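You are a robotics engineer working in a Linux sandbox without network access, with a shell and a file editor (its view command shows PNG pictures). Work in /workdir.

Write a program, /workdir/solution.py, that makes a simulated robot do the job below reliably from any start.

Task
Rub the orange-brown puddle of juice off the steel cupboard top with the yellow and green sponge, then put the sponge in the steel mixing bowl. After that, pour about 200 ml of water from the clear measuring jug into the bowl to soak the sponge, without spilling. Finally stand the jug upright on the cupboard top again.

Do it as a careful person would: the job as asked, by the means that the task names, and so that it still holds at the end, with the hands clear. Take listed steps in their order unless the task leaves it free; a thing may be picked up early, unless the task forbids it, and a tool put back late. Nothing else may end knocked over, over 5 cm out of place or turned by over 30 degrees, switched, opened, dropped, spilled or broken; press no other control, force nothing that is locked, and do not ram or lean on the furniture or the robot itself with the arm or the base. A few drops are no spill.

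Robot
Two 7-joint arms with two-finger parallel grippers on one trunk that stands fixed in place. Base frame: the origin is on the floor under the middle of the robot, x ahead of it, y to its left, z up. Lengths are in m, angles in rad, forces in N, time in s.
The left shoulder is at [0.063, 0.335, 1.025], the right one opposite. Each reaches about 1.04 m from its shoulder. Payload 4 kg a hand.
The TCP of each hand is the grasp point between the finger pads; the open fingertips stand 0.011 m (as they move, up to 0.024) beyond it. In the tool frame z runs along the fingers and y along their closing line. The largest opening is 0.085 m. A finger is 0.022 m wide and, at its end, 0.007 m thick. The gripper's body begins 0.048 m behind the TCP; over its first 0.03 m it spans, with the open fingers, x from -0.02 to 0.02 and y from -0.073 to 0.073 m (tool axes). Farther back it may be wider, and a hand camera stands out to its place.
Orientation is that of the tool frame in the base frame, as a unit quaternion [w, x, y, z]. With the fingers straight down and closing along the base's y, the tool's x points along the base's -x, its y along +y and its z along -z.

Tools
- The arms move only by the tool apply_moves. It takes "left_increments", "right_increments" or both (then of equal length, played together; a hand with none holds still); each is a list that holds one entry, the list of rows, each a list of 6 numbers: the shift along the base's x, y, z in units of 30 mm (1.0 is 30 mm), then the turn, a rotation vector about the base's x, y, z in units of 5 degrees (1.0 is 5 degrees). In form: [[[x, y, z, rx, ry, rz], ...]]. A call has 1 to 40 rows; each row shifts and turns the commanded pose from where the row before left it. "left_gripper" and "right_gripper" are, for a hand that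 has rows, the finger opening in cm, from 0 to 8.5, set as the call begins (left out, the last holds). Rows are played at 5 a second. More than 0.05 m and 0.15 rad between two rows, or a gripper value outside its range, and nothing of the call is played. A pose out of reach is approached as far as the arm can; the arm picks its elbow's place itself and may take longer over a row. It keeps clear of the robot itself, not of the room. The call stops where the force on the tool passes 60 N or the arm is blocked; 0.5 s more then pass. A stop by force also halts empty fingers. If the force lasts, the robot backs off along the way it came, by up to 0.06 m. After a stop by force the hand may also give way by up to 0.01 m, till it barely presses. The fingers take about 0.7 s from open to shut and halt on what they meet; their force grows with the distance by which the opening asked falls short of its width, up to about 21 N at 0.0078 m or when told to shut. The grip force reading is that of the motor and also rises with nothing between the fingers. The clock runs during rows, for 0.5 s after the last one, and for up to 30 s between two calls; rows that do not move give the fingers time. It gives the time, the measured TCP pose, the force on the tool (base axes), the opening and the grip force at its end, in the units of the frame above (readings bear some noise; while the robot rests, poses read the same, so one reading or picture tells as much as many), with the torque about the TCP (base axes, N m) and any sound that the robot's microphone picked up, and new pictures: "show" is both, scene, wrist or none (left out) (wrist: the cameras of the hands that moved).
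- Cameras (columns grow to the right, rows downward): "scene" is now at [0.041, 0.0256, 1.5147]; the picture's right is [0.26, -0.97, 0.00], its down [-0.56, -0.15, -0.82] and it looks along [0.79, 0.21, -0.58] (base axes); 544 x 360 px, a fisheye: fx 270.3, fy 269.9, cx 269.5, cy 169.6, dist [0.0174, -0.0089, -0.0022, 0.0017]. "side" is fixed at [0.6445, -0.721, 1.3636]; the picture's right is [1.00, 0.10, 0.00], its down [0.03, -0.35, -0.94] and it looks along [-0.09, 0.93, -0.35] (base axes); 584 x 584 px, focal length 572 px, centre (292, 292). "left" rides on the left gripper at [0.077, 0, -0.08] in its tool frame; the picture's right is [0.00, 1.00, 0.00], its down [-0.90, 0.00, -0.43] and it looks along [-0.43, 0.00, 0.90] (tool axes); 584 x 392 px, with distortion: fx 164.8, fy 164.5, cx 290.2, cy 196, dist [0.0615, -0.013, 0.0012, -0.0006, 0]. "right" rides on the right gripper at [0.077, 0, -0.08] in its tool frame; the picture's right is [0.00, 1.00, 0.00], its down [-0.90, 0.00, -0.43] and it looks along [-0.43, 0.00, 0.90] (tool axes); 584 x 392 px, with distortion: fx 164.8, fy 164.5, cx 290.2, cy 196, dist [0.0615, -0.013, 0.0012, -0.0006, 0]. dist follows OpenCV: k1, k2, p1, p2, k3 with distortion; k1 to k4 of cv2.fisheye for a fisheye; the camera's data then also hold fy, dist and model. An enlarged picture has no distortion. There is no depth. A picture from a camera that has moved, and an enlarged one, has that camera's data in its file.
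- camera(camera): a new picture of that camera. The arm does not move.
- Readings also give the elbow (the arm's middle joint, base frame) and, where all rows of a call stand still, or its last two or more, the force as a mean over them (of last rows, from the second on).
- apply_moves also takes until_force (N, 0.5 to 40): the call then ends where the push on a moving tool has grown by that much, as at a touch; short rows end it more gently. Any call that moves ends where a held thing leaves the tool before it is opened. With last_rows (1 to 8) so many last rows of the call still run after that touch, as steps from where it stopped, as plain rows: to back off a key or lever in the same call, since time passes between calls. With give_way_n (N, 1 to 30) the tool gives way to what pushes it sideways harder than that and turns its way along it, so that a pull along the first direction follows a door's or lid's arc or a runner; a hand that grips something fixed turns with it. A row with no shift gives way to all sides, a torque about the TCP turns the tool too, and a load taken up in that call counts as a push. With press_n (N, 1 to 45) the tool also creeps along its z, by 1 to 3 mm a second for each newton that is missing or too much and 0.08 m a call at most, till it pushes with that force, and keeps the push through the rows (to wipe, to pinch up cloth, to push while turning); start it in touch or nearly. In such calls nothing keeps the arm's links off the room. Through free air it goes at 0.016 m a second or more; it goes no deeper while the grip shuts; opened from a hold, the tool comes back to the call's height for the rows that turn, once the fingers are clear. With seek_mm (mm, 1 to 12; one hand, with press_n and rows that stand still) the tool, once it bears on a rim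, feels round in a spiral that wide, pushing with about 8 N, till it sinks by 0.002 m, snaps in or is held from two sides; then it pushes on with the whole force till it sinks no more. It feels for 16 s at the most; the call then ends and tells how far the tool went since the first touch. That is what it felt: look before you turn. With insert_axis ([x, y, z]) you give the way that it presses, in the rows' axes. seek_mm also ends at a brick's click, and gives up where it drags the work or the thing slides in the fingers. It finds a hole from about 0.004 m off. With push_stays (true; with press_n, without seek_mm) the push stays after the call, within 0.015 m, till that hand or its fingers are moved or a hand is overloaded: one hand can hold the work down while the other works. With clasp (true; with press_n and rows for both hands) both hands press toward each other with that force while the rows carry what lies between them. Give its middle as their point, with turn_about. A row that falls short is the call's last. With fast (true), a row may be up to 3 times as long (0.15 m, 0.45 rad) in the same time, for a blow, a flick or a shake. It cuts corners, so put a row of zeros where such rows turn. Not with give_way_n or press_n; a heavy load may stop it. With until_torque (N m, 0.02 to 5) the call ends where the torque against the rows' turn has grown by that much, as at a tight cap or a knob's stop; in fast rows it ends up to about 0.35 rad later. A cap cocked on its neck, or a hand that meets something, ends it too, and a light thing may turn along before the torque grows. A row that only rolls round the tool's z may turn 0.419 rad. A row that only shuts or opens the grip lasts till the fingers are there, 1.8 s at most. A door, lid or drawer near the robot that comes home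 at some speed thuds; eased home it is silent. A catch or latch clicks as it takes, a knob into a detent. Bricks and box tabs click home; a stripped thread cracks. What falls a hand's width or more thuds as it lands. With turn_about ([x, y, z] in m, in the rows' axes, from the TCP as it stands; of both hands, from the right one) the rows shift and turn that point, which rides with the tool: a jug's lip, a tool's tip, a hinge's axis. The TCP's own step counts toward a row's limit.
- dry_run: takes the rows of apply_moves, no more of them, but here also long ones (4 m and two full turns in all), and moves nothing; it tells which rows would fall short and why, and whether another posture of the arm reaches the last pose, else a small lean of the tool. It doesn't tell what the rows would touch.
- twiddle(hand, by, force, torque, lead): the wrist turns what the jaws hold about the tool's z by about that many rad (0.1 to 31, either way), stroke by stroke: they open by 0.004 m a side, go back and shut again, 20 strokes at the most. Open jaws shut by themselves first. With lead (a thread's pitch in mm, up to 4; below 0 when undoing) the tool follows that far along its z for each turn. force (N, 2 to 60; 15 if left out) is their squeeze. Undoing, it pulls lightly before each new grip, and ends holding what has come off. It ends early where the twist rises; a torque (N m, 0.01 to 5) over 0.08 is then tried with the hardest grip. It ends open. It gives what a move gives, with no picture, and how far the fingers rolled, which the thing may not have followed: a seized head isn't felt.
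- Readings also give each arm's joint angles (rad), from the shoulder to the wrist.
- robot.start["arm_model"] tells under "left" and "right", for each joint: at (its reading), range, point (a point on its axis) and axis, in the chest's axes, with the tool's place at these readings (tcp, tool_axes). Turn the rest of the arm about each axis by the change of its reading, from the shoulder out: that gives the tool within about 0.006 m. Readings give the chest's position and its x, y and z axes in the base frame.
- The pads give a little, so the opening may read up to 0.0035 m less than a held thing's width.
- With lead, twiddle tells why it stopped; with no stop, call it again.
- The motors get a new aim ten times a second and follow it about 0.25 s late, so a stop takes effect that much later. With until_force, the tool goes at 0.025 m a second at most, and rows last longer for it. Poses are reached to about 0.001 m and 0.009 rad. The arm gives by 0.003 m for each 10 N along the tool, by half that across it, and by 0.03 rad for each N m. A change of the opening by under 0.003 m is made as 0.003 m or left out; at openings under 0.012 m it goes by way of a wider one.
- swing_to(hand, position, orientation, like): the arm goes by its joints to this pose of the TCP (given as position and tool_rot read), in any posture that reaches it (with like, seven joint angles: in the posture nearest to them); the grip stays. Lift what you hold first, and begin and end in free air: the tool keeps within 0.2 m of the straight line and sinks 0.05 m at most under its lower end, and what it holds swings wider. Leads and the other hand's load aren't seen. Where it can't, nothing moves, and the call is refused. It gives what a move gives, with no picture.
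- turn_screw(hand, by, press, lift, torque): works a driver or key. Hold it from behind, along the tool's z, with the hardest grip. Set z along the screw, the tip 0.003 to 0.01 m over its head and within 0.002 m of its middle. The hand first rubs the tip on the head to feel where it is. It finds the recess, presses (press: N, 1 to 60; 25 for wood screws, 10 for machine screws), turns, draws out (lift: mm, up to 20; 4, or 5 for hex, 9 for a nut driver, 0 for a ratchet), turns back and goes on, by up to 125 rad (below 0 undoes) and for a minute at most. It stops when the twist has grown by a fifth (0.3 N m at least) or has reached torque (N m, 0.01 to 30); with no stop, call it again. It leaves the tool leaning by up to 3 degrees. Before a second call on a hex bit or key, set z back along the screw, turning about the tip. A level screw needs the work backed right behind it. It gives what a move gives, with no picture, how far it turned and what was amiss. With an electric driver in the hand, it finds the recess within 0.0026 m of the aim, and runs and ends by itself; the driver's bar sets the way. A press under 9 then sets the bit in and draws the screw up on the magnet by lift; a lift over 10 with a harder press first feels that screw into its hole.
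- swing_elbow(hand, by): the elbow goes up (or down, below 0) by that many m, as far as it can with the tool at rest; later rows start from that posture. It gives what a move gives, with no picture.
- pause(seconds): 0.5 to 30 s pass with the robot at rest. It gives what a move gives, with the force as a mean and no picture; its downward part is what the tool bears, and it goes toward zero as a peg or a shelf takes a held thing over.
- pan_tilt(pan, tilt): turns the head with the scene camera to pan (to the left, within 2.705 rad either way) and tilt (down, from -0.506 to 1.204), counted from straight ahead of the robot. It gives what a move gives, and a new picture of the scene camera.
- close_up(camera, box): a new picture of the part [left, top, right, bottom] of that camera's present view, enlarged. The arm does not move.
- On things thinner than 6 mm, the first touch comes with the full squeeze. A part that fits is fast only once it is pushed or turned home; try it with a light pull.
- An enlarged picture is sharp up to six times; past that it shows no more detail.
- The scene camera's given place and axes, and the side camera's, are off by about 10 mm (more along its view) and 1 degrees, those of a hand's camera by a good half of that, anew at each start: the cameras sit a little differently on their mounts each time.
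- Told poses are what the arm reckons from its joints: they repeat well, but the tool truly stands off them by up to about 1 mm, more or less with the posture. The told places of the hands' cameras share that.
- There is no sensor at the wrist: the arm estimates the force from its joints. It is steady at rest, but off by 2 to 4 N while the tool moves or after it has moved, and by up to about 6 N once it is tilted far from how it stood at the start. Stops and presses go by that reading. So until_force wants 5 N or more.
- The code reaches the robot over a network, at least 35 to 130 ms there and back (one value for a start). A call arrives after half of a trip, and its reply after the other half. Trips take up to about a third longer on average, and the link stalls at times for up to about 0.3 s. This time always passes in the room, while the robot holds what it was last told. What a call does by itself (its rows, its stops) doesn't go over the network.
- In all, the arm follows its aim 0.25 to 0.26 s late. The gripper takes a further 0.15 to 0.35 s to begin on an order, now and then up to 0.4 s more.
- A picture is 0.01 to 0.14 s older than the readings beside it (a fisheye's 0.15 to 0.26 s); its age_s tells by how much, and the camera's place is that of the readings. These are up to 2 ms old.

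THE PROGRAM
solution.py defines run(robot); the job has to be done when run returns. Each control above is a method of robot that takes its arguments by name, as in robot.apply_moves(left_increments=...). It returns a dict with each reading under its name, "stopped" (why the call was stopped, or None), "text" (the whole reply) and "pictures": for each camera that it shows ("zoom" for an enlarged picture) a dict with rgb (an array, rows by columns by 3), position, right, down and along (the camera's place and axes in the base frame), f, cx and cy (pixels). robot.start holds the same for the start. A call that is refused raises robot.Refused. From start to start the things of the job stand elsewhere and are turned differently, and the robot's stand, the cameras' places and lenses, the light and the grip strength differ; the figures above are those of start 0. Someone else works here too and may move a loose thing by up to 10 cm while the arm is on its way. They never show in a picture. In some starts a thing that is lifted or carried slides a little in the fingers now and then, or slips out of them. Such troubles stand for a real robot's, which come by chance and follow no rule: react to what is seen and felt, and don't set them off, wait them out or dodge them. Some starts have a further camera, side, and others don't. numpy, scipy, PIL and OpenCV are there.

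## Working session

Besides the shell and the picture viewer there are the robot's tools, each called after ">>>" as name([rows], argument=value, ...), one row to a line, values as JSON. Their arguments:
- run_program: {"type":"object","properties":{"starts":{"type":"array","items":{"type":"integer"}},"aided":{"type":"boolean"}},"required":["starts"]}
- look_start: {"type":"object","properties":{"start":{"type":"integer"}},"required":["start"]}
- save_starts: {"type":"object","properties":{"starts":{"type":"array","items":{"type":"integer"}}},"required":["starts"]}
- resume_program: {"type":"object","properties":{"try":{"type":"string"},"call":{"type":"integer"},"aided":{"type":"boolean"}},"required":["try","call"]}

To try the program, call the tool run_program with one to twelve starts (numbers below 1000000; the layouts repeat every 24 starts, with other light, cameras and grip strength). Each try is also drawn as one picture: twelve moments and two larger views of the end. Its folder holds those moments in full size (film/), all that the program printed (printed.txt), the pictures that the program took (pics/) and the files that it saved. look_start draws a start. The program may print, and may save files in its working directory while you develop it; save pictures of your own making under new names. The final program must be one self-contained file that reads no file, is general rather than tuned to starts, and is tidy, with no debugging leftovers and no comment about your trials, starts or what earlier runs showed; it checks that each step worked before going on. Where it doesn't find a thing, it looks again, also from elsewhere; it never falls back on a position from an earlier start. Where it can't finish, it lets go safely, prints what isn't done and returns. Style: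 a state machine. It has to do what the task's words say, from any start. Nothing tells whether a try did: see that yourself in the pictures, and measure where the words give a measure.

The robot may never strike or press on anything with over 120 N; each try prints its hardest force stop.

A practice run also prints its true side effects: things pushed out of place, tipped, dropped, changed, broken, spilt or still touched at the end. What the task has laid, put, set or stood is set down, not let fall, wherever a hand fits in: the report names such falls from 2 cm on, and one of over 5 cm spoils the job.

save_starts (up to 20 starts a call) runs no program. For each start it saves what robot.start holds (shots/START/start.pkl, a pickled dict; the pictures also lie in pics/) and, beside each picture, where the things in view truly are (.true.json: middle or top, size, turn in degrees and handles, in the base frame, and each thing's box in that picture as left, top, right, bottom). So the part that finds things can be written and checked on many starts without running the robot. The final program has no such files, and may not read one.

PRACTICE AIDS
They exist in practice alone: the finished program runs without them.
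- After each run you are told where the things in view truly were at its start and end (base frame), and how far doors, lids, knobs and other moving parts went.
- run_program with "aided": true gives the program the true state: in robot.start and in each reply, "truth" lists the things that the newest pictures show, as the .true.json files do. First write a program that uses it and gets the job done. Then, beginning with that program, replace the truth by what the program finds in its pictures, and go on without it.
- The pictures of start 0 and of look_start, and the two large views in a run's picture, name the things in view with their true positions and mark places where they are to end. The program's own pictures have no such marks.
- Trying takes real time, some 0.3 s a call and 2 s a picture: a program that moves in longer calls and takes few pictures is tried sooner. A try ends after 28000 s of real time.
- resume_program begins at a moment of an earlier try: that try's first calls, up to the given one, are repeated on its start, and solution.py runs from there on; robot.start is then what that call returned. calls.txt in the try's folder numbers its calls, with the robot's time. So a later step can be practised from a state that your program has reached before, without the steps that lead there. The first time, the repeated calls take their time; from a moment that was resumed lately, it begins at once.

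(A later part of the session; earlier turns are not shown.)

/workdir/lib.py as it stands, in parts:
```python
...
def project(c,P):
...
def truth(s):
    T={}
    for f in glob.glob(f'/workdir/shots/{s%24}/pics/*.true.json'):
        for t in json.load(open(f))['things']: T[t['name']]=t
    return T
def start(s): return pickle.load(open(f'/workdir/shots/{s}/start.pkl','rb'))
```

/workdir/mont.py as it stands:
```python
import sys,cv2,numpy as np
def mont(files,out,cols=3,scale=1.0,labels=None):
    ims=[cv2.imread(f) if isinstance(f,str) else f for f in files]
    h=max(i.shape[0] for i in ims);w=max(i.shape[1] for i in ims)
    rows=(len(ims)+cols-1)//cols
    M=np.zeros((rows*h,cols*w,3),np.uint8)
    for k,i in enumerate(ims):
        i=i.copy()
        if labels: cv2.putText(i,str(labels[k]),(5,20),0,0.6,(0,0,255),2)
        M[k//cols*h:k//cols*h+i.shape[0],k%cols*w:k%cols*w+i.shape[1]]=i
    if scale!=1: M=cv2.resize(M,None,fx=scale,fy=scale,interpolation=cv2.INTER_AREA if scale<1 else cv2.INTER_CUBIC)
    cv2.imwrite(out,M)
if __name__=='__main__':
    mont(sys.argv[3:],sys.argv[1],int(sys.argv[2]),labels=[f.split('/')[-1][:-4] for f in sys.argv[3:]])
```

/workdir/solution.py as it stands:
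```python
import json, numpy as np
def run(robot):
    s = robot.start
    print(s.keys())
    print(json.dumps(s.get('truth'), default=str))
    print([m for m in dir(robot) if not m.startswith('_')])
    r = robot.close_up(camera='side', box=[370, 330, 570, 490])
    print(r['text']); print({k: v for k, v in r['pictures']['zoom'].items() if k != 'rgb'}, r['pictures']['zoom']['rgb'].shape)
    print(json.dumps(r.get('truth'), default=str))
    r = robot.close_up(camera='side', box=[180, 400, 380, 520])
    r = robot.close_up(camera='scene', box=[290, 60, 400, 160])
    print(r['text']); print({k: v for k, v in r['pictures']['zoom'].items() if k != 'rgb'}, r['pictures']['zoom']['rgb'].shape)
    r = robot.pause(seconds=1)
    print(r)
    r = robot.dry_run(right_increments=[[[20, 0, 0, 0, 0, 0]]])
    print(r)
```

```bash
cd /workdir; cat > dev.py <<'E'
import numpy as np, cv2, json
from scipy.spatial.transform import Rotation as Rot
UP=np.array([0,0,1.0])
def unit(v): v=np.asarray(v,float); return v/np.linalg.norm(v)
def hdir(a): return np.array([np.cos(a),np.sin(a),0.0])
def rotv(v): return Rot.from_rotvec(np.asarray(v,float)).as_matrix()
def logr(R): return Rot.from_matrix(R).as_rotvec()
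def frame(z,x):
    z=unit(z); x=unit(np.asarray(x,float)-np.dot(x,z)*z); return np.column_stack([x,np.cross(z,x),z])
def aim(az,pitch,cam_up=True):
    z=hdir(az)*np.cos(pitch)-UP*np.sin(pitch); x=hdir(az)*np.sin(pitch)+UP*np.cos(pitch)
    return frame(z,x if cam_up else -x)
def rod(a,t):
    K=np.array([[0,-a[2],a[1]],[a[2],0,-a[0]],[-a[1],a[0],0]]); return np.eye(3)+np.sin(t)*K+(1-np.cos(t))*K@K
class Kin:
    def __init__(s,st,hand):
        m=st['arm_model'][hand]; C=np.array(st['chest axes']).T; o=np.array(st['chest position'])
        s.at=np.array(m['at']); s.lo,s.hi=np.array(m['range']).T
        s.pt=np.array(m['point'])@C.T+o; s.ax=np.array([unit(a) for a in m['axis']])@C.T
        s.tcp=C@np.array(m['tcp'])+o; s.R=C@np.array(m['tool_axes']).T
    def fk(s,q):
        R=np.eye(3); t=np.zeros(3); P=[];A=[]
        for i in range(7):
            P.append(R@s.pt[i]+t); A.append(R@s.ax[i])
            Ri=rod(s.ax[i],q[i]-s.at[i]); t=R@(s.pt[i]-Ri@s.pt[i])+t; R=R@Ri
        return R@s.tcp+t,R@s.R,np.array(P),np.array(A)
    def ik(s,p,R,q,n=80,margin=0.05):
        q=np.array(q,float)
        for _ in range(n):
            pp,RR,P,A=s.fk(q); e=np.r_[p-pp,0.3*logr(R@RR.T)]
            if np.linalg.norm(e)<3e-4: return q,True
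            J=np.vstack([np.cross(A,pp-P).T,0.3*A.T])
            dq=J.T@np.linalg.solve(J@J.T+1e-4*np.eye(6),e)
            q=np.clip(q+dq*min(1,0.3/np.abs(dq).max()),s.lo+margin,s.hi-margin)
        return q,False
class Bot:
    def __init__(s,robot):
        s.r=robot; s.last=robot.start
        s.kin={h:Kin(robot.start,h) for h in('left','right')} if 'arm_model' in robot.start else None
    def call(s,name,**k):
        r=getattr(s.r,name)(**k)
        if 'time_s' in r: s.last=r
        if 'truth' in r: s.truth={t['name']:t for t in r['truth']}
        if r.get('stopped'): print('STOPPED',name,r['stopped'])
        return r
    def pose(s,h):
        w,x,y,z=s.last[h+'_tool_rot']; return np.array(s.last[h+'_position']),Rot.from_quat([x,y,z,w]).as_matrix()
    def q(s,h): return np.array(s.last[h+'_joint angles'])
    def rows(s,h,way,v=0.04,w=0.13):
        p,R=s.pose(h); rows=[]
        for p1,R1 in way:
            p1=p if p1 is None else np.asarray(p1,float); R1=R if R1 is None else R1
            d=p1-p; r=logr(R1@R.T); n=max(1,int(np.ceil(max(np.linalg.norm(d)/v,np.linalg.norm(r)/w))))
            rows+=[list(np.r_[d/n/0.03,r/n/np.radians(5)])]*n; p,R=p1,R1
        return [[float(a) for a in r] for r in rows]
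    def go(s,h,way,v=0.04,w=0.13,grip=None,show=None,hold=0,**k):
        rows=s.rows(h,way,v,w)+[[0]*6]*hold
        while rows:
            a=dict(k); a[h+'_increments']=[rows[:40]]; rows=rows[40:]
            if grip is not None: a[h+'_gripper']=grip
            if show and not rows: a['show']=show
            r=s.call('apply_moves',**a)
            if r.get('stopped'): break
        return r
    def grip(s,h,g,n=6,**k): return s.call('apply_moves',**{h+'_increments':[[[0]*6]*n],h+'_gripper':g},**k)
    def rep(s,h,tag=''):
        r=s.last; p,R=s.pose(h)
        print(tag,'t',r['time_s'],'p',p,'z',R[:,2].round(3),'x',R[:,0].round(3),'F',r[h+'_contact_force'],r.get(h+'_mean force'),'T',r[h+'_ft_torque'],'w',r[h+'_width'],r[h+'_finger_force'],'q',r[h+'_joint angles'],'el',r[h+'_elbow'],{k:v for k,v in r.items() if 'sound' in k or 'hear' in k})
    def jug(s,tag=''):
        t=s.truth.get('measuring jug'); print(tag,'JUG',t and {k:t[k] for k in t if k not in('name','size','box')})
    def zoom(s,cam,c,P,rad):
        uv=project(c,P); f=c['f']*rad/np.linalg.norm(np.array(P)-c['position'])
        return s.call('close_up',camera=cam,box=[int(uv[0]-f),int(uv[1]-f),int(uv[0]+f),int(uv[1]+f)])
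E
sed -n '/^def project/,/^def truth/p' lib.py | head -n -1 >> dev.py
cat > e1.py <<'E'
def run(robot):
    b=Bot(robot); T={t['name']:t for t in robot.start['truth']}
    J=T['measuring jug']; a=np.radians(J['yaw']); h=hdir(a); H=np.array(J['handles'][0]); ax=H-0.095*h; ax[2]=0.9
    side=robot.start['pictures']['side']
    hand='right'
    p,R=b.pose(hand)
    R1=aim(a+np.pi,np.radians(35))
    G=ax+0.088*h+UP*0.105
    pre=G-R1[:,2]*0.13
    mid=R@rotv([0,0,-np.pi/2])
    print(b.r.dry_run(right_increments=[b.rows(hand,[(p,mid),(pre+UP*0.1,R1)],4,3)])['text'])
    b.go(hand,[(p,mid),(pre+UP*0.1,R1)],show='wrist'); b.rep(hand,'above'); print(pre+UP*0.1)
    r=b.go(hand,[(pre,R1)],show='wrist'); b.rep(hand,'pre'); print(pre)
    b.zoom(hand,r['pictures'][hand],ax+UP*0.07+h*0.02,0.11)
    b.go(hand,[(G,R1)],v=0.015,grip=5,show='wrist'); b.rep(hand,'at'); b.jug()
    b.grip(hand,0); b.rep(hand,'gripped'); b.jug()
    b.zoom('side',side,ax+UP*0.09+h*0.04,0.16); b.jug()
    b.go(hand,[(G+UP*0.04,None)],v=0.005); b.rep(hand,'lifted')
    b.zoom('side',side,ax+UP*0.09+h*0.04,0.16); b.jug()
    b.call('pause',seconds=5); b.rep(hand,'wait')
    b.zoom('side',side,ax+UP*0.09+h*0.04,0.16); b.jug()
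E
cat dev.py e1.py > solution.py
```

```text
(no output)
```

>>> run_program(starts=[20], aided=true)

```text
start 20: the program ran to its end; ended at 20 s after 13 calls; force stops 0; side effects: none; picture: runs/004_start20/film.png
truly, at the start (base frame, m): sponge middle [0.655, 0.041, 0.916]; measuring jug middle [0.86, 0.035, 0.972], turned 165.0 degrees; steel mixing bowl middle [0.68, 0.298, 0.962], turned -95.0 degrees; steel cupboard top top [0.742, 0.0, 0.9], turned -90.0 degrees
truly, at the end (base frame, m): sponge middle [0.655, 0.041, 0.916]; measuring jug middle [0.86, 0.035, 0.972], turned 165.0 degrees; steel mixing bowl middle [0.68, 0.298, 0.962], turned -95.0 degrees; steel cupboard top top [0.742, 0.0, 0.9], turned -90.0 degrees
right hand would fall short: row 1, 2 (row 1: joint 6, 7 at its end (1 is at the shoulder); short by 0.002 m and 0.541 rad; another posture of the arm reaches the last pose)
above t 3.0 p [ 0.3741 -0.0327  1.2351] z [ 0.005  0.007 -1.   ] x [-0.521 -0.853 -0.009] F [-0.2, 1.9, -0.5] None T [-0.24, -0.07, -0.16] w 0.0852 0.0 q [0.272, 0.506, -1.15, 0.803, 0.524, 2.046, 3.058] el [0.2541, -0.2849, 1.3959] {}
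[0.68590027 0.08074985 1.17956494]
pre t 3.8 p [ 0.3759 -0.0314  1.2328] z [ 0.004  0.005 -1.   ] x [-0.51  -0.86  -0.006] F [-0.3, 2.2, -0.3] None T [-0.35, -0.09, 0.03] w 0.0852 0.2 q [0.278, 0.511, -1.148, 0.803, 0.531, 2.044, 3.07] el [0.2559, -0.2841, 1.3941] {}
[0.68590027 0.08074985 1.07956494]
at t 5.3 p [ 0.3792 -0.0318  1.2298] z [ 0.014 -0.004 -1.   ] x [-0.501 -0.865 -0.004] F [-0.3, 0.5, -1.0] None T [0.07, -0.11, -0.19] w 0.05 0.1 q [0.271, 0.531, -1.201, 0.808, 0.578, 2.051, 3.06] el [0.2631, -0.2838, 1.3911] {}
 JUG {'centre': [0.86, 0.035, 0.972], 'yaw': 165.0, 'tilt': 0, 'foot_top_z': [0.9, 1.045], 'handles': [[0.782, 0.055, 0.98]]}
gripped t 8.1 p [ 0.3791 -0.0318  1.2299] z [ 0.014 -0.004 -1.   ] x [-0.501 -0.865 -0.004] F [-0.3, 0.4, -1.0] [-0.32, 0.44, -1.01] T [0.08, -0.1, -0.21] w 0.0 16.6 q [0.271, 0.531, -1.201, 0.808, 0.578, 2.051, 3.06] el [0.2631, -0.2838, 1.3911] {}
 JUG {'centre': [0.86, 0.035, 0.972], 'yaw': 165.0, 'tilt': 0, 'foot_top_z': [0.9, 1.045], 'handles': [[0.782, 0.055, 0.98]]}
 JUG {'centre': [0.86, 0.035, 0.972], 'yaw': 165.0, 'tilt': 0, 'foot_top_z': [0.9, 1.045], 'handles': [[0.782, 0.055, 0.98]]}
lifted t 13.9 p [ 0.4464 -0.0181  1.1921] z [ 0.025  0.012 -1.   ] x [-0.51  -0.86  -0.023] F [-1.5, 0.7, -0.4] None T [-0.01, -0.27, -0.01] w 0.0 16.7 q [0.257, 0.717, -1.41, 0.749, 0.853, 2.049, 3.058] el [0.326, -0.2711, 1.346] {}
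 JUG {'centre': [0.86, 0.035, 0.972], 'yaw': 165.0, 'tilt': 0, 'foot_top_z': [0.9, 1.045], 'handles': [[0.782, 0.055, 0.98]]}
wait t 19.7 p [ 0.4464 -0.0181  1.1922] z [ 0.025  0.012 -1.   ] x [-0.51  -0.86  -0.023] F [-1.5, 0.7, -0.4] [-1.49, 0.71, -0.41] T [0.0, -0.25, -0.03] w 0.0 16.0 q [0.257, 0.717, -1.41, 0.749, 0.853, 2.049, 3.058] el [0.3251, -0.2709, 1.3459] {}
 JUG {'centre': [0.86, 0.035, 0.972], 'yaw': 165.0, 'tilt': 0, 'foot_top_z': [0.9, 1.045], 'handles': [[0.782, 0.055, 0.98]]}
```

```bash
cd /workdir; cat >> dev.py <<'E'
def best_q(kin,p,R,qnear,seeds=40):
    rng=np.random.default_rng(0); best=None
    for i in range(seeds):
        q0=np.array(qnear,float).copy()
        if i: q0+=rng.normal(0,0.5,7); q0[4]=rng.uniform(-2.5,2.5); q0[6]=rng.uniform(-3,3); q0[5]=rng.uniform(-1.5,1.9)
        q,ok=kin.ik(p,R,np.clip(q0,kin.lo+.1,kin.hi-.1),margin=0.1)
        if not ok: continue
        P=kin.fk(q)[2]
        c=-3*P[3][2]+0.1*np.sum((q/kin.hi)[[0,2,4,6]]**2)+0.2*max(0,abs(q[5])-1.7)
        if best is None or c<best[0]: best=(c,q)
    return None if best is None else best[1]
def quat(R):
    x,y,z,w=Rot.from_matrix(R).as_quat(); return [float(w),float(x),float(y),float(z)]
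def swing(b,hand,p,R,q=None):
    if q is None: q=best_q(b.kin[hand],p,R,b.q(hand))
    print('swing to',np.round(p,3),np.round(q,2))
    return b.call('swing_to',hand=hand,position=[float(a) for a in p],orientation=quat(R),like=[float(a) for a in q])
E
python3 - <<'E'
s=open('/workdir/e1.py').read()
a=s.index("    mid=");e=s.index("b.rep(hand,'above')")
s=s[:a]+"    swing(b,hand,pre+UP*0.1,R1); "+s[e:]
open('/workdir/e1.py','w').write(s)
E
cat dev.py e1.py > solution.py
```

```text
(no output)
```

>>> run_program(starts=[20], aided=true)

```text
start 20: the program ran to its end; ended at 27 s after 10 calls; force stops 0; side effects: jug is still touched; picture: runs/005_start20/film.png
truly, at the start (base frame, m): sponge middle [0.655, 0.041, 0.916]; measuring jug middle [0.86, 0.035, 0.972], turned 165.0 degrees; steel mixing bowl middle [0.68, 0.298, 0.962], turned -95.0 degrees; steel cupboard top top [0.742, 0.0, 0.9], turned -90.0 degrees
truly, at the end (base frame, m): sponge middle [0.655, 0.041, 0.916]; measuring jug middle [0.847, 0.037, 0.989], turned 165.0 degrees; steel mixing bowl middle [0.68, 0.298, 0.962], turned -95.0 degrees; steel cupboard top top [0.742, 0.0, 0.9], turned -90.0 degrees; lid middle [0.981, 0.45, 1.006], turned -90.0 degrees
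swing to [0.686 0.081 1.18 ] [ 0.95  0.78  0.17  0.68  0.76  1.27 -1.2 ]
above t 11.4 p [0.6857 0.0814 1.1799] z [ 0.793 -0.211 -0.572] x [ 0.552 -0.147  0.821] F [0.5, 0.8, -0.3] None T [0.12, -0.14, -0.45] w 0.0852 0.0 q [0.969, 0.784, 0.223, 0.682, 0.71, 1.251, -1.183] el [0.2341, -0.0879, 1.3219] {}
[0.68590027 0.08074985 1.17956494]
pre t 12.8 p [0.6864 0.0799 1.0795] z [ 0.79  -0.212 -0.575] x [ 0.556 -0.147  0.818] F [0.3, -0.5, 0.6] None T [-0.04, -0.15, -0.43] w 0.0852 0.1 q [0.988, 0.799, 0.225, 0.97, 0.805, 1.051, -1.426] el [0.231, -0.0801, 1.3171] {}
[0.68590027 0.08074985 1.07956494]
at t 15.5 p [0.7887 0.0529 1.0045] z [ 0.789 -0.213 -0.576] x [ 0.557 -0.149  0.817] F [0.1, 1.8, -1.0] None T [-0.14, -0.24, -0.55] w 0.05 0.1 q [0.819, 1.0, 0.216, 0.799, 0.77, 0.923, -1.358] el [0.3059, -0.075, 1.251] {}
 JUG {'centre': [0.86, 0.035, 0.972], 'yaw': 165.0, 'tilt': 0, 'foot_top_z': [0.9, 1.045], 'handles': [[0.782, 0.055, 0.98]]}
gripped t 18.1 p [0.7885 0.0532 1.0047] z [ 0.789 -0.211 -0.577] x [ 0.557 -0.148  0.817] F [0.5, 2.0, -1.1] [0.17, 1.87, -1.01] T [-0.18, -0.33, -0.4] w 0.0216 20.5 q [0.82, 0.998, 0.218, 0.801, 0.771, 0.922, -1.36] el [0.3059, -0.075, 1.251] {}
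 JUG {'centre': [0.86, 0.035, 0.972], 'yaw': 165.0, 'tilt': 0, 'foot_top_z': [0.9, 1.045], 'handles': [[0.782, 0.055, 0.98]]}
 JUG {'centre': [0.86, 0.035, 0.972], 'yaw': 165.0, 'tilt': 0, 'foot_top_z': [0.9, 1.045], 'handles': [[0.782, 0.055, 0.98]]}
lifted t 20.7 p [0.7885 0.0531 1.046 ] z [ 0.791 -0.213 -0.573] x [ 0.553 -0.151  0.819] F [-0.2, -0.5, -4.6] None T [0.0, -0.37, -0.47] w 0.0212 20.8 q [0.81, 0.97, 0.199, 0.728, 0.745, 0.99, -1.281] el [0.304, -0.082, 1.2608] {}
 JUG {'centre': [0.847, 0.037, 0.989], 'yaw': 165.0, 'tilt': 19, 'foot_top_z': [0.892, 1.086], 'handles': [[0.776, 0.056, 1.022]]}
wait t 26.4 p [0.7883 0.0531 1.0458] z [ 0.794 -0.212 -0.569] x [ 0.55  -0.149  0.822] F [-0.7, -0.1, -2.4] [-0.65, -0.12, -2.67] T [0.01, -0.49, -0.44] w 0.0212 21.2 q [0.812, 0.97, 0.201, 0.731, 0.747, 0.988, -1.283] el [0.304, -0.0819, 1.262] {}
 JUG {'centre': [0.847, 0.037, 0.989], 'yaw': 165.0, 'tilt': 19, 'foot_top_z': [0.892, 1.086], 'handles': [[0.776, 0.056, 1.022]]}
```

```bash
cd /workdir; ls runs/005_start20/pics/*.png; python3 mont.py v/a.png 3 $(ls runs/005_start20/pics/*.png | tail -n +5)
```

```text
runs/005_start20/pics/000_left.png
runs/005_start20/pics/000_right.png
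runs/005_start20/pics/000_scene.png
runs/005_start20/pics/000_side.png
runs/005_start20/pics/003_right.png
runs/005_start20/pics/004_zoom.png
runs/005_start20/pics/005_right.png
runs/005_start20/pics/008_zoom.png
runs/005_start20/pics/010_zoom.png
runs/005_start20/pics/013_zoom.png
```

View /workdir/v/a.png

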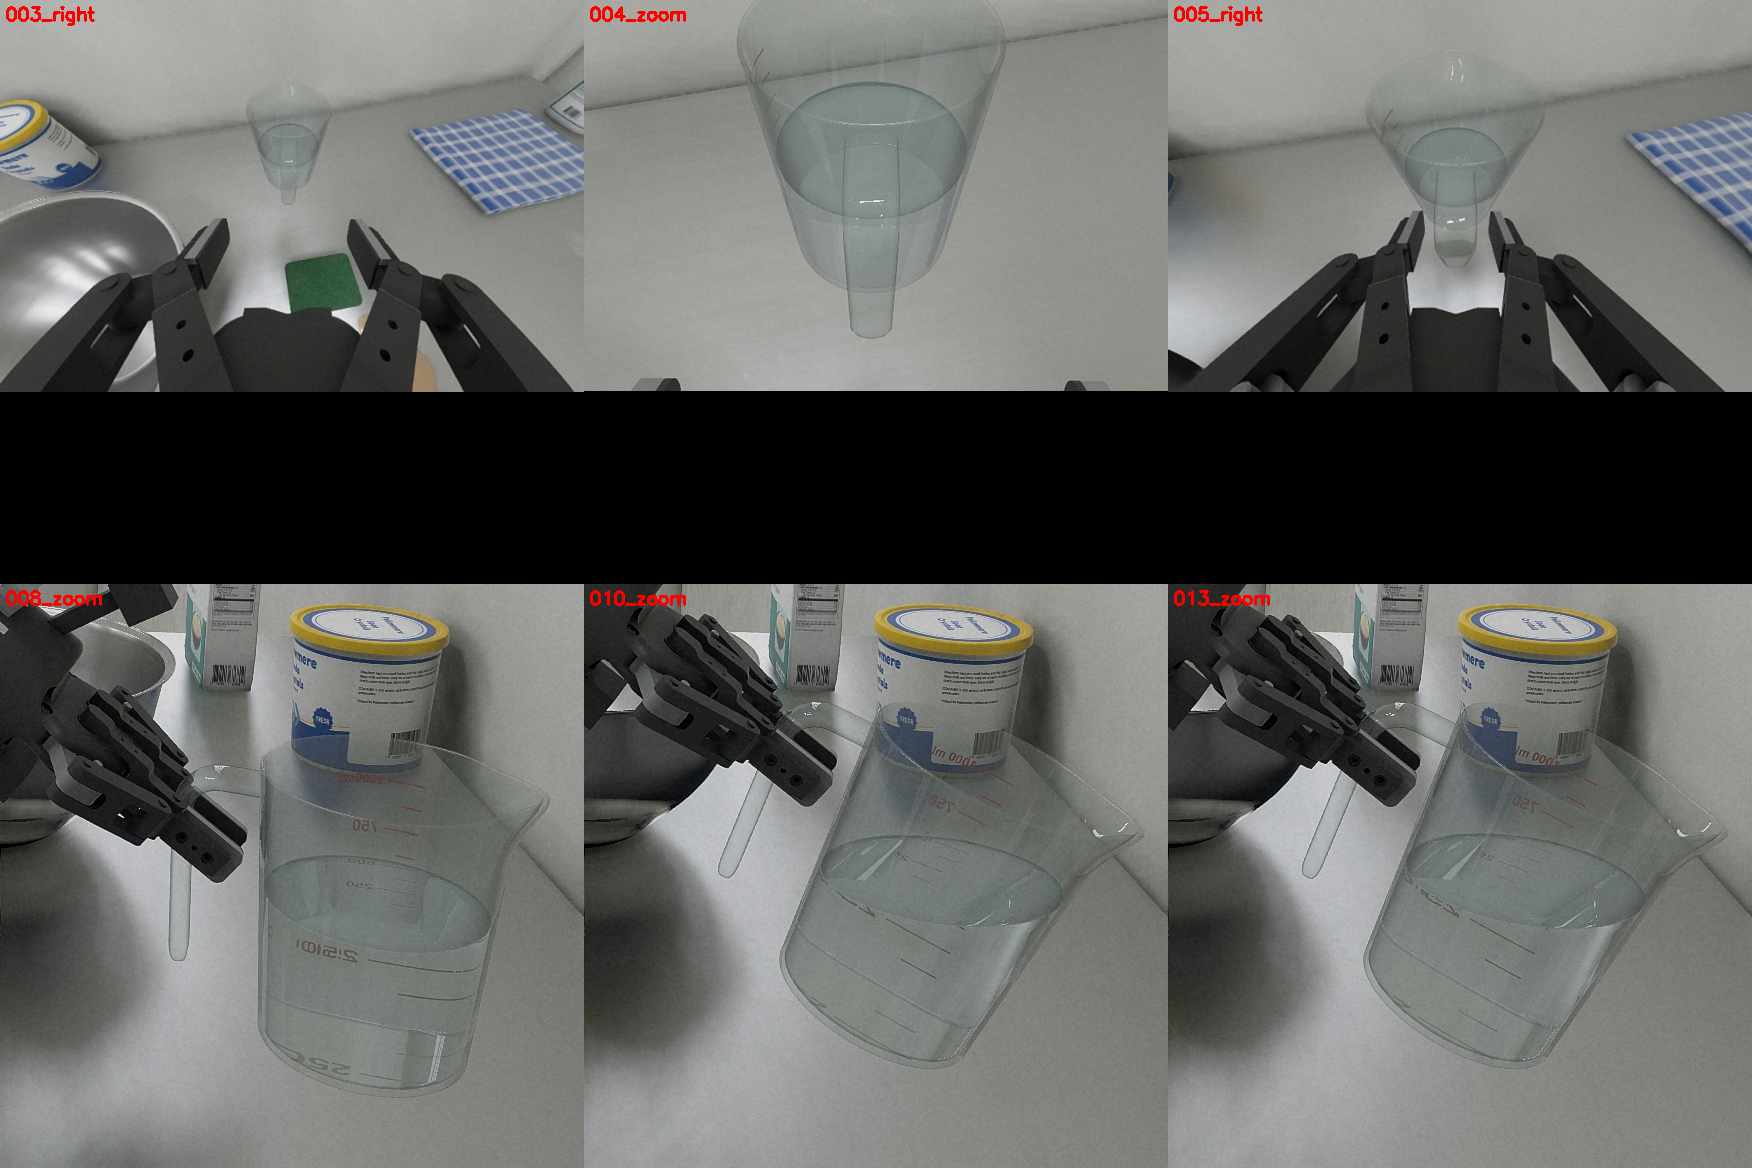

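```bash
cd /workdir; cat > e2.py <<'E'
def run(robot):
    b=Bot(robot); b.truth={t['name']:t for t in robot.start['truth']}
    side=robot.start['pictures']['side']; hand='right'
    def geo():
        J=b.truth['measuring jug']; a=np.radians(J['yaw']); h=hdir(a); H=np.array(J['handles'][0]); ax=H-0.0945*h; ax[2]=0.9
        return a,h,ax
    def trial(name,G,R1,op,app):
        a,h,ax=geo(); print('=====',name)
        pre=G-app*0.08
        swing(b,hand,pre+UP*0.06,R1)
        b.go(hand,[(pre,R1)],grip=op); b.go(hand,[(G,R1)],v=0.015,show='wrist'); b.rep(hand,'at'); b.jug()
        b.grip(hand,0); b.rep(hand,'gripped')
        b.zoom('side',side,ax+UP*0.12,0.17); b.jug()
        b.go(hand,[(G+UP*0.05,None)],v=0.005,hold=5); b.rep(hand,'lifted')
        b.zoom('side',side,ax+UP*0.12,0.17); b.jug()
        k=np.cross(UP,-h)
        b.go(hand,[(G+UP*0.07,rotv(k*np.radians(35))@R1)],w=0.05,hold=5); b.rep(hand,'tilted35')
        b.zoom('side',side,ax+UP*0.12,0.17); b.jug()
        b.go(hand,[(G+UP*0.05,R1)],w=0.05,hold=5); b.rep(hand,'back'); b.call('camera',camera=hand); b.jug()
        b.go(hand,[(G,R1)],v=0.005); b.grip(hand,op); b.go(hand,[(pre,R1),(pre+UP*0.08,R1)],v=0.015,show='wrist'); b.jug()
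    a,h,ax=geo(); n=np.cross(UP,h); n*=-np.sign(n[0])
    trial('rim',ax+n*0.0585+UP*0.128,frame(-UP,-h),3,-UP)
    a,h,ax=geo(); n=np.cross(UP,h); n*=-np.sign(n[0])
    R1=aim(np.arctan2(-n[1],-n[0]),np.radians(40))
    trial('handle flats',ax+h*0.0955+UP*0.095,R1,3.2,R1[:,2])
    a,h,ax=geo(); n=np.cross(UP,h); n*=-np.sign(n[0])
    R1=aim(np.arctan2(-n[1],-n[0]),np.radians(45))
    trial('rim 45',ax+hdir(a+np.radians(150))*0.057+UP*0.128,aim(a+np.radians(60),np.radians(45)),3,-UP)
E
cat dev.py e2.py > solution.py
```

```text
(no output)
```

>>> run_program(starts=[10], aided=true)

```text
start 10: the program crashed; ended at 0 s after 0 calls; force stops 0; side effects: none; picture: runs/006_start10/film.png
truly, at the start (base frame, m): sponge middle [0.547, -0.25, 0.916]; measuring jug middle [0.719, -0.135, 0.972], turned -62.0 degrees; steel mixing bowl middle [0.619, 0.409, 0.962], turned 98.0 degrees; steel cupboard top top [0.742, 0.0, 0.9], turned -90.0 degrees
truly, at the end (base frame, m): sponge middle [0.547, -0.25, 0.916]; measuring jug middle [0.719, -0.135, 0.972], turned -62.0 degrees; steel mixing bowl middle [0.619, 0.409, 0.962], turned 98.0 degrees; steel cupboard top top [0.742, 0.0, 0.9], turned -90.0 degrees
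===== rim
Traceback (most recent call last):
  File "solution.py", line 148, in run
    trial('rim',ax+n*0.0585+UP*0.128,frame(-UP,-h),3,-UP)
    ~~~~~^^^^^^^^^^^^^^^^^^^^^^^^^^^^^^^^^^^^^^^^^^^^^^^^
  File "solution.py", line 136, in trial
    swing(b,hand,pre+UP*0.06,R1)
    ~~~~~^^^^^^^^^^^^^^^^^^^^^^^
  File "solution.py", line 125, in swing
    print('swing to',np.round(p,3),np.round(q,2))
                                   ~~~~~~~~^^^^^
TypeError: unsupported operand type(s) for *: 'NoneType' and 'float'
```

```bash
cd /workdir; python3 - <<'E'
s=open('/workdir/e2.py').read()
s=s.replace("pre=G-app*0.08\n        swing(b,hand,pre+UP*0.06,R1)","pre=G-app*0.06\n        far=np.array([0.55,-0.2,1.17]); swing(b,hand,far,R1)")
s=s.replace("b.go(hand,[(pre,R1)],grip=op);","b.go(hand,[(np.r_[pre[:2],1.09],R1),(pre,R1)],grip=op);")
s=s.replace("(pre+UP*0.08,R1)]","(np.r_[pre[:2],1.09],R1),(far,R1)]")
open('/workdir/e2.py','w').write(s)
E
cat dev.py e2.py > solution.py
```

```text
(no output)
```

>>> run_program(starts=[10], aided=true)

```text
start 10: the program ran to its end; ended at 102 s after 42 calls; force stops 0; side effects: none; picture: runs/007_start10/film.png
truly, at the start (base frame, m): sponge middle [0.547, -0.25, 0.916]; measuring jug middle [0.719, -0.135, 0.972], turned -62.0 degrees; steel mixing bowl middle [0.619, 0.409, 0.962], turned 98.0 degrees; steel cupboard top top [0.742, 0.0, 0.9], turned -90.0 degrees
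truly, at the end (base frame, m): sponge middle [0.547, -0.25, 0.916]; measuring jug middle [0.736, -0.119, 0.972], turned -55.0 degrees; steel mixing bowl middle [0.619, 0.409, 0.962], turned 98.0 degrees; steel cupboard top top [0.742, 0.0, 0.9], turned -90.0 degrees; tea towel middle [0.798, -0.45, 0.903], its own corners [[0.684, -0.617, 0.901], [0.689, -0.615, 0.903], [0.688, -0.608, 0.904], [0.688, -0.604, 0.906]], 27% lying open
-0.67, 0.29, -5.34] T [-0.6, 0.07, 0.18] w 0.0108 25.8 q [0.007, 0.496, -0.054, 1.58, -0.902, 0.375, 1.171] el [0.2601, -0.334, 1.395] {}
 JUG {'centre': [0.723, -0.127, 1.015], 'yaw': -62.0, 'tilt': 6, 'foot_top_z': [0.933, 1.096], 'handles': [[0.76, -0.197, 1.03]]}
 JUG {'centre': [0.72, -0.123, 0.972], 'yaw': -64.0, 'tilt': 0, 'foot_top_z': [0.9, 1.045], 'handles': [[0.755, -0.195, 0.98]]}
===== rim 45
swing to [ 0.55 -0.2   1.17] [ 0.43 -0.   -0.06  1.75  0.57  0.77 -0.84]
at t 76.4 p [ 0.717  -0.0524  1.0289] z [ 0.706 -0.044 -0.706] x [ 0.704 -0.053  0.708] F [-1.7, -2.8, 1.1] None T [0.36, 0.09, 0.39] w 0.0315 0.0 q [0.473, 0.611, -0.192, 1.374, 0.941, 0.709, -1.265] el [0.2768, -0.225, 1.3699] {}
 JUG {'centre': [0.72, -0.123, 0.972], 'yaw': -64.0, 'tilt': 0, 'foot_top_z': [0.9, 1.045], 'handles': [[0.755, -0.195, 0.98]]}
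gripped t 78.8 p [ 0.7162 -0.0529  1.0292] z [ 0.703 -0.055 -0.709] x [ 0.708 -0.049  0.705] F [-1.5, -4.5, 4.0] [-1.44, -4.01, 3.31] T [0.02, 0.66, 0.3] w 0.0108 24.6 q [0.476, 0.616, -0.194, 1.361, 0.935, 0.731, -1.255] el [0.277, -0.2241, 1.3689] {}
 JUG {'centre': [0.721, -0.121, 0.972], 'yaw': -62.0, 'tilt': 0, 'foot_top_z': [0.9, 1.045], 'handles': [[0.759, -0.192, 0.98]]}
lifted t 82.5 p [ 0.7182 -0.0526  1.0775] z [ 0.707 -0.04  -0.706] x [ 0.704 -0.055  0.708] F [-0.8, -2.9, -3.6] [-0.61, -2.66, -3.58] T [0.73, 0.43, 0.41] w 0.0055 24.7 q [0.447, 0.576, -0.239, 1.278, 0.859, 0.808, -1.136] el [0.2681, -0.2371, 1.378] {}
 JUG {'centre': [0.736, -0.116, 1.014], 'yaw': -54.0, 'tilt': 6, 'foot_top_z': [0.933, 1.096], 'handles': [[0.783, -0.182, 1.018]]}
tilted35 t 86.9 p [ 0.7182 -0.0521  1.0981] z [ 0.853 -0.36  -0.378] x [0.502 0.37  0.781] F [1.2, -2.4, -4.0] [1.17, -2.89, -4.44] T [0.8, 0.81, 0.26] w 0.006 25.3 q [0.771, 0.693, -0.012, 1.314, 1.356, 1.072, -1.309] el [0.257, -0.1461, 1.348] {}
 JUG {'centre': [0.746, -0.138, 1.082], 'yaw': -53.0, 'tilt': 31, 'foot_top_z': [0.974, 1.19], 'handles': [[0.786, -0.189, 1.13]]}
back t 91.2 p [ 0.7181 -0.0535  1.0789] z [ 0.706 -0.054 -0.706] x [ 0.705 -0.042  0.708] F [0.3, -0.1, -5.2] [0.24, -0.1, -5.6] T [0.35, 0.43, 0.2] w 0.0055 25.6 q [0.443, 0.581, -0.253, 1.267, 0.873, 0.833, -1.131] el [0.2701, -0.2361, 1.3771] {}
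 JUG {'centre': [0.736, -0.118, 1.016], 'yaw': -54.0, 'tilt': 6, 'foot_top_z': [0.935, 1.097], 'handles': [[0.783, -0.183, 1.02]]}
 JUG {'centre': [0.736, -0.119, 0.972], 'yaw': -55.0, 'tilt': 0, 'foot_top_z': [0.9, 1.045], 'handles': [[0.782, -0.184, 0.98]]}
```

```bash
cd /workdir; head -30 runs/007_start10/printed.txt | sed -E 's/ q \[.*//; s/ x \[[^]]*\]//' | cut -c1-220; python3 mont.py v/a.png 4 $(ls runs/007_start10/pics/*zoom.png) runs/007_start10/pics/0{0[1-9],1[0-4]}*right.png 2>/dev/null; python3 -c "
import cv2;i=cv2.imread('v/a.png');cv2.imwrite('v/a.png',cv2.resize(i,None,fx=0.75,fy=0.75,interpolation=cv2.INTER_AREA))"
```

```text
===== rim
swing to [ 0.55 -0.2   1.17] [ 0.28  0.51  0.06  0.78 -0.03  1.85  1.82]
at t 6.4 p [ 0.66   -0.1504  1.0282] z [ 0.004 -0.    -1.   ] F [-0.2, -0.6, 1.8] None T [0.21, 0.13, 0.22] w 0.0299 0.0
 JUG {'centre': [0.719, -0.135, 0.972], 'yaw': -62.0, 'tilt': 0, 'foot_top_z': [0.9, 1.045], 'handles': [[0.756, -0.206, 0.98]]}
gripped t 8.8 p [ 0.6612 -0.1496  1.0297] z [ 0.022  0.01  -1.   ] F [2.1, 2.1, 2.9] [1.53, 1.19, 2.44] T [0.26, -0.29, 0.23] w 0.0055 25.3
 JUG {'centre': [0.716, -0.137, 0.973], 'yaw': -64.0, 'tilt': 1, 'foot_top_z': [0.9, 1.047], 'handles': [[0.752, -0.209, 0.98]]}
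lifted t 13.3 p [ 0.6588 -0.1503  1.0761] z [-0.001 -0.002 -1.   ] F [0.0, -0.3, -5.0] [0.64, -0.6, -6.84] T [-0.07, 0.35, 0.16] w 0.0053 24.4
 JUG {'centre': [0.711, -0.14, 1.016], 'yaw': -64.0, 'tilt': 5, 'foot_top_z': [0.939, 1.093], 'handles': [[0.747, -0.212, 1.023]]}
tilted35 t 17.6 p [ 0.6607 -0.1505  1.0981] z [ 0.271 -0.505 -0.819] F [2.2, -1.8, -5.2] [2.18, -1.87, -5.44] T [0.47, 1.03, -0.06] w 0.0053 24.3
 JUG {'centre': [0.728, -0.166, 1.048], 'yaw': -66.0, 'tilt': 29, 'foot_top_z': [0.941, 1.155], 'handles': [[0.755, -0.227, 1.093]]}
back t 22.0 p [ 0.6595 -0.1508  1.0788] z [ 0.002 -0.008 -1.   ] F [0.6, -0.2, -6.7] [0.11, -0.47, -6.59] T [-0.11, 0.44, 0.07] w 0.0048 23.9
 JUG {'centre': [0.71, -0.136, 1.012], 'yaw': -67.0, 'tilt': 7, 'foot_top_z': [0.928, 1.096], 'handles': [[0.742, -0.21, 1.012]]}
 JUG {'centre': [0.711, -0.13, 0.972], 'yaw': -63.0, 'tilt': 0, 'foot_top_z': [0.9, 1.045], 'handles': [[0.747, -0.202, 0.98]]}
===== handle flats
swing to [ 0.55 -0.2   1.17] [ 0.09 -0.06  0.02  1.88 -0.58  0.57  0.76]
at t 40.5 p [ 0.7477 -0.2028  0.9943] z [ 0.678  0.353 -0.645] F [-2.3, -2.1, 0.9] None T [0.06, -0.05, 0.14] w 0.0329 0.0
 JUG {'centre': [0.716, -0.121, 0.973], 'yaw': -59.0, 'tilt': 0, 'foot_top_z': [0.9, 1.045], 'handles': [[0.757, -0.19, 0.98]]}
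gripped t 43.0 p [ 0.7472 -0.2016  0.9944] z [ 0.674  0.361 -0.644] F [-0.5, 2.6, 3.9] [-0.63, 1.31, 3.2] T [0.21, 0.74, 0.15] w 0.0103 25.7
 JUG {'centre': [0.721, -0.125, 0.972], 'yaw': -61.0, 'tilt': 0, 'foot_top_z': [0.9, 1.045], 'handles': [[0.76, -0.196, 0.98]]}
lifted t 46.9 p [ 0.7477 -0.2034  1.0447] z [ 0.682  0.346 -0.645] F [-0.9, -0.1, -4.8] [-0.78, -0.03, -4.92] T [-0.6, 0.1, 0.1] w 0.0108 25.4
 JUG {'centre': [0.724, -0.127, 1.015], 'yaw': -63.0, 'tilt': 5, 'foot_top_z': [0.934, 1.096], 'handles': [[0.761, -0.198, 1.03]]}
tilted35 t 51.4 p [ 0.7478 -0.2038  1.065 ] z [ 0.847  0.027 -0.531] F [3.1, -1.2, -5.1] [2.56, -1.1, -4.83] T [-0.2, 0.59, 0.35] w 0.0103 26.0
 JUG {'centre': [0.737, -0.154, 0.997], 'yaw': -62.0, 'tilt': 39, 'foot_top_z': [0.886, 1.108], 'handles': [[0.764, -0.205, 1.053]]}
back t 56.5 p [ 0.7471 -0.2023  1.0451] z [ 0.687  0.342 -0.641] F [0.0, 0.0, -5.6] [-0.67, 0.29, -5.34] T [-0.6, 0.07, 0.18] w 0.0108 25.8
 JUG {'centre': [0.723, -0.127, 1.015], 'yaw': -62.0, 'tilt': 6, 'foot_top_z': [0.933, 1.096], 'handles': [[0.76, -0.197, 1.03]]}
 JUG {'centre': [0.72, -0.123, 0.972], 'yaw': -64.0, 'tilt': 0, 'foot_top_z': [0.9, 1.045], 'handles': [[0.755, -0.195, 0.98]]}
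===== rim 45
swing to [ 0.55 -0.2   1.17] [ 0.43 -0.   -0.06  1.75  0.57  0.77 -0.84]
at t 76.4 p [ 0.717  -0.0524  1.0289] z [ 0.706 -0.044 -0.706] F [-1.7, -2.8, 1.1] None T [0.36, 0.09, 0.39] w 0.0315 0.0
 JUG {'centre': [0.72, -0.123, 0.972], 'yaw': -64.0, 'tilt': 0, 'foot_top_z': [0.9, 1.045], 'handles': [[0.755, -0.195, 0.98]]}
```

View /workdir/v/a.png

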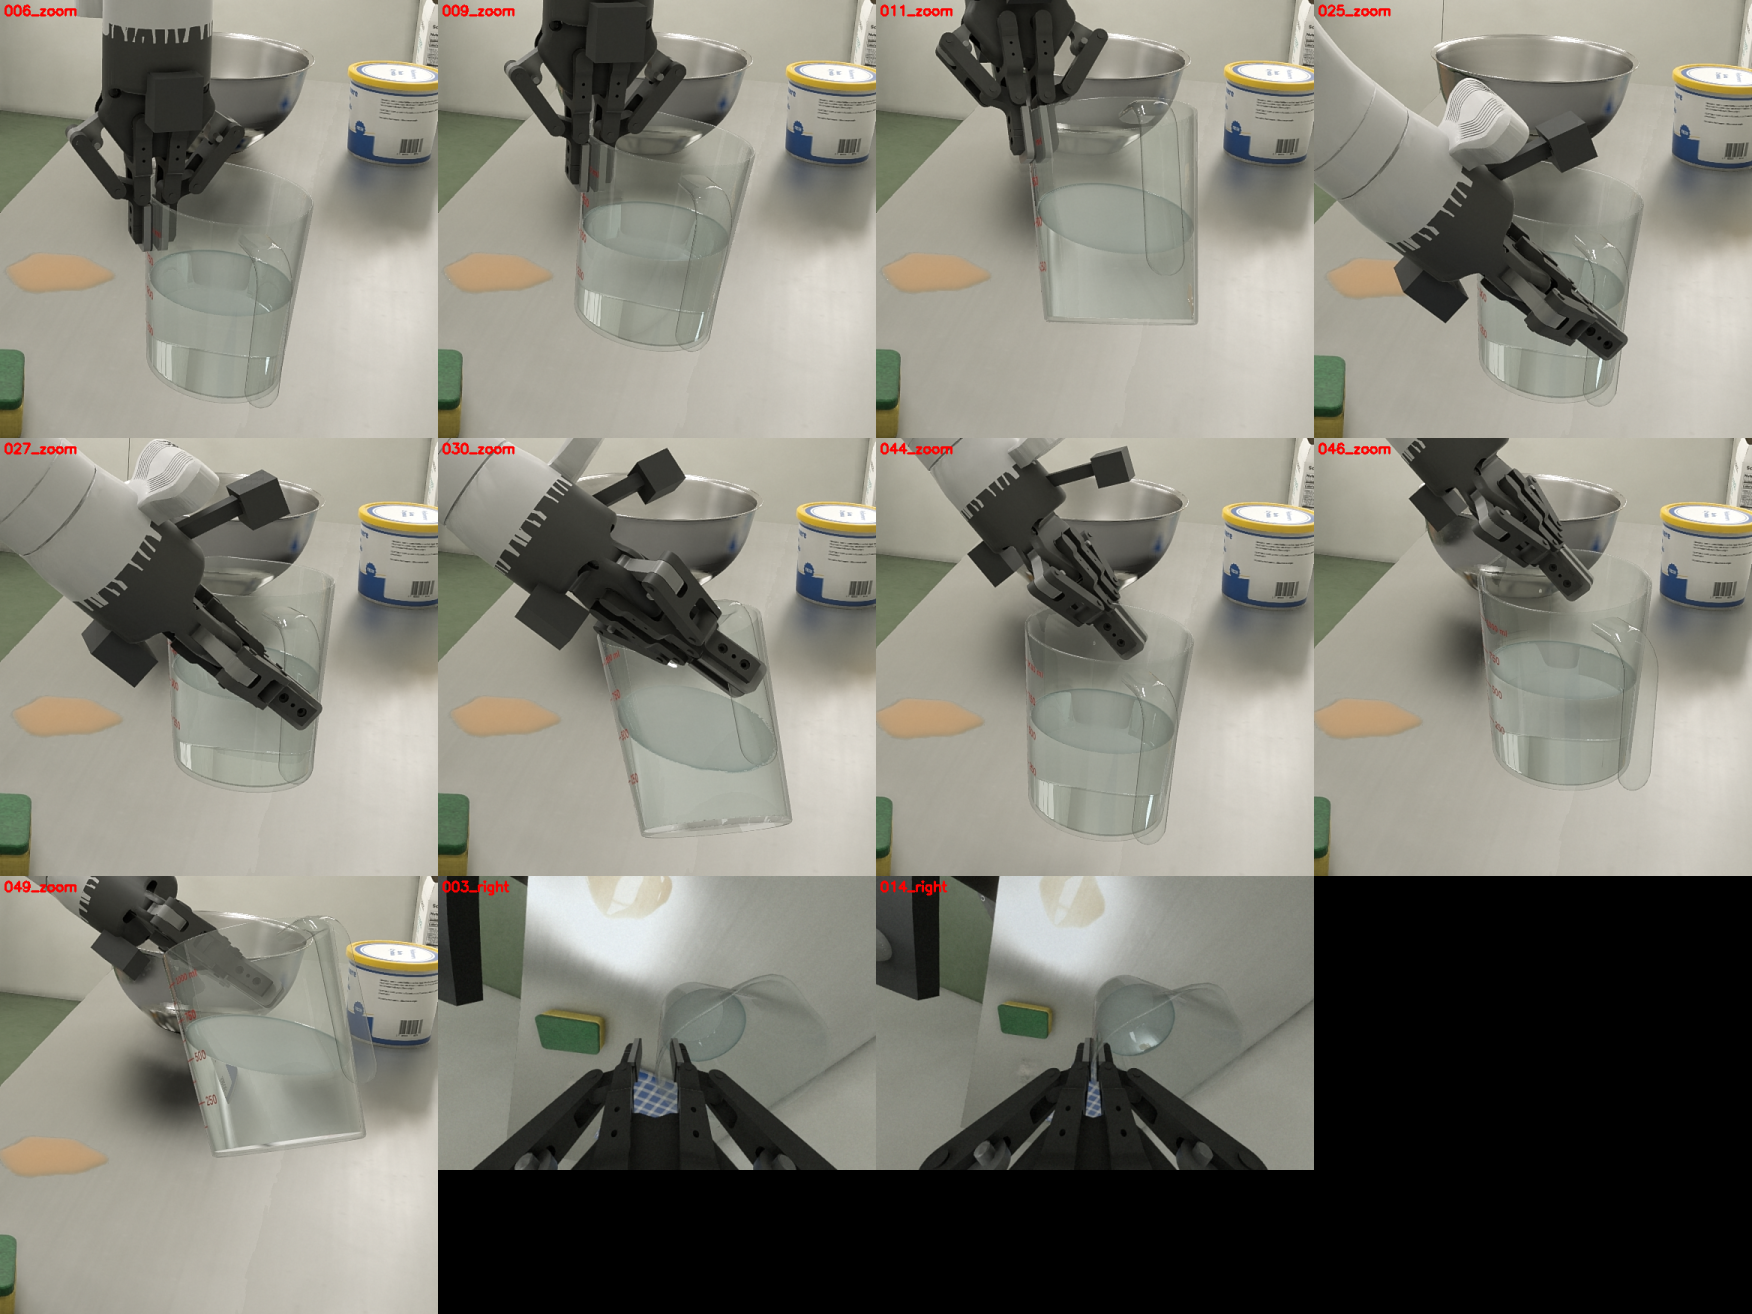

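```bash
cd /workdir; cat > e3.py <<'E'
def run(robot):
    b=Bot(robot); b.truth={t['name']:t for t in robot.start['truth']}
    side=robot.start['pictures']['side']; hand='right'
    B=np.array(b.truth['steel mixing bowl']['centre']); B[2]=0.9
    J=b.truth['measuring jug']; a=np.radians(J['yaw']); h=hdir(a); H=np.array(J['handles'][0]); ax=H-0.0945*h; ax[2]=0.9
    n=np.cross(UP,h); n*=-np.sign(n[0])
    swing(b,'left',np.array([0.25,0.62,1.3]),aim(0.3,np.radians(80),False))
    R1=aim(np.arctan2(-n[1],-n[0]),np.radians(30))
    G=ax+h*0.0955+UP*0.105-R1[:,2]*0.008
    pre=G-R1[:,2]*0.07
    swing(b,hand,np.array([0.55,-0.25,1.17]),R1)
    r=b.go(hand,[(pre,R1)],grip=2.8,show='wrist'); b.zoom(hand,r['pictures'][hand],ax+UP*0.08+h*0.02,0.14)
    b.go(hand,[(G,R1)],v=0.015,show='wrist'); b.rep(hand,'at'); b.jug()
    b.grip(hand,0); b.rep(hand,'gripped')
    b.zoom('side',side,ax+UP*0.08,0.12); b.jug()
    b.go(hand,[(G+UP*0.18,None)],v=0.01,hold=5,show='wrist'); b.rep(hand,'lifted'); b.jug()
    Rj=frame(UP,-h); lipT=R1.T@(ax-h*0.0735+UP*0.144-G); Rrel=Rj.T@R1
    s=hdir(np.radians(125)); k=np.cross(UP,s)
    def at(th):
        th=np.radians(th); R=rotv(k*th)@frame(UP,s)@Rrel
        lip=B-0.03*s+UP*(0.125+0.03+max(0.144*np.cos(th)-0.0205*np.sin(th),0.03))
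        return lip-R@lipT,R
    b.go(hand,[at(0)],v=0.02,hold=5); b.rep(hand,'over')
    c=B-0.08*s+UP*0.2
    b.zoom('side',side,c+UP*0.03,0.15); b.jug()
    b.go(hand,[at(t) for t in range(3,40,3)],hold=5); 
    for t in (40,43,46,49,52):
        b.go(hand,[at(t)],w=0.015,hold=3,show='wrist'); b.rep(hand,'tilt%d'%t); b.jug()
        b.zoom('side',side,c,0.15)
        b.call('pause',seconds=3); b.rep(hand,'   ')
    print(b.last['text'])
    b.zoom('side',side,c,0.15)
    b.go(hand,[at(t) for t in range(48,-1,-4)],hold=10,show='both'); b.rep(hand,'back'); b.jug()
    b.zoom('side',side,c+UP*0.03,0.15)
    b.go(hand,[(G+UP*0.18,R1)],v=0.02); b.go(hand,[(G+UP*0.02,R1),(G,R1)],v=0.008); b.grip(hand,2.8); b.go(hand,[(pre,R1)],v=0.015,show='wrist'); b.jug()
    b.zoom('side',side,ax+UP*0.08,0.12)
E
cat dev.py e3.py > solution.py
```

```text
(no output)
```

>>> run_program(starts=[10], aided=true)

```text
start 10: the program crashed; ended at 0 s after 0 calls; force stops 0; side effects: none; picture: runs/008_start10/film.png
truly, at the start (base frame, m): sponge middle [0.547, -0.25, 0.916]; measuring jug middle [0.719, -0.135, 0.972], turned -62.0 degrees; steel mixing bowl middle [0.619, 0.409, 0.962], turned 98.0 degrees; steel cupboard top top [0.742, 0.0, 0.9], turned -90.0 degrees
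truly, at the end (base frame, m): sponge middle [0.547, -0.25, 0.916]; measuring jug middle [0.719, -0.135, 0.972], turned -62.0 degrees; steel mixing bowl middle [0.619, 0.409, 0.962], turned 98.0 degrees; steel cupboard top top [0.742, 0.0, 0.9], turned -90.0 degrees
Traceback (most recent call last):
  File "solution.py", line 133, in run
    swing(b,'left',np.array([0.25,0.62,1.3]),aim(0.3,np.radians(80),False))
    ~~~~~^^^^^^^^^^^^^^^^^^^^^^^^^^^^^^^^^^^^^^^^^^^^^^^^^^^^^^^^^^^^^^^^^^
  File "solution.py", line 125, in swing
    print('swing to',np.round(p,3),np.round(q,2))
                                   ~~~~~~~~^^^^^
TypeError: unsupported operand type(s) for *: 'NoneType' and 'float'
```

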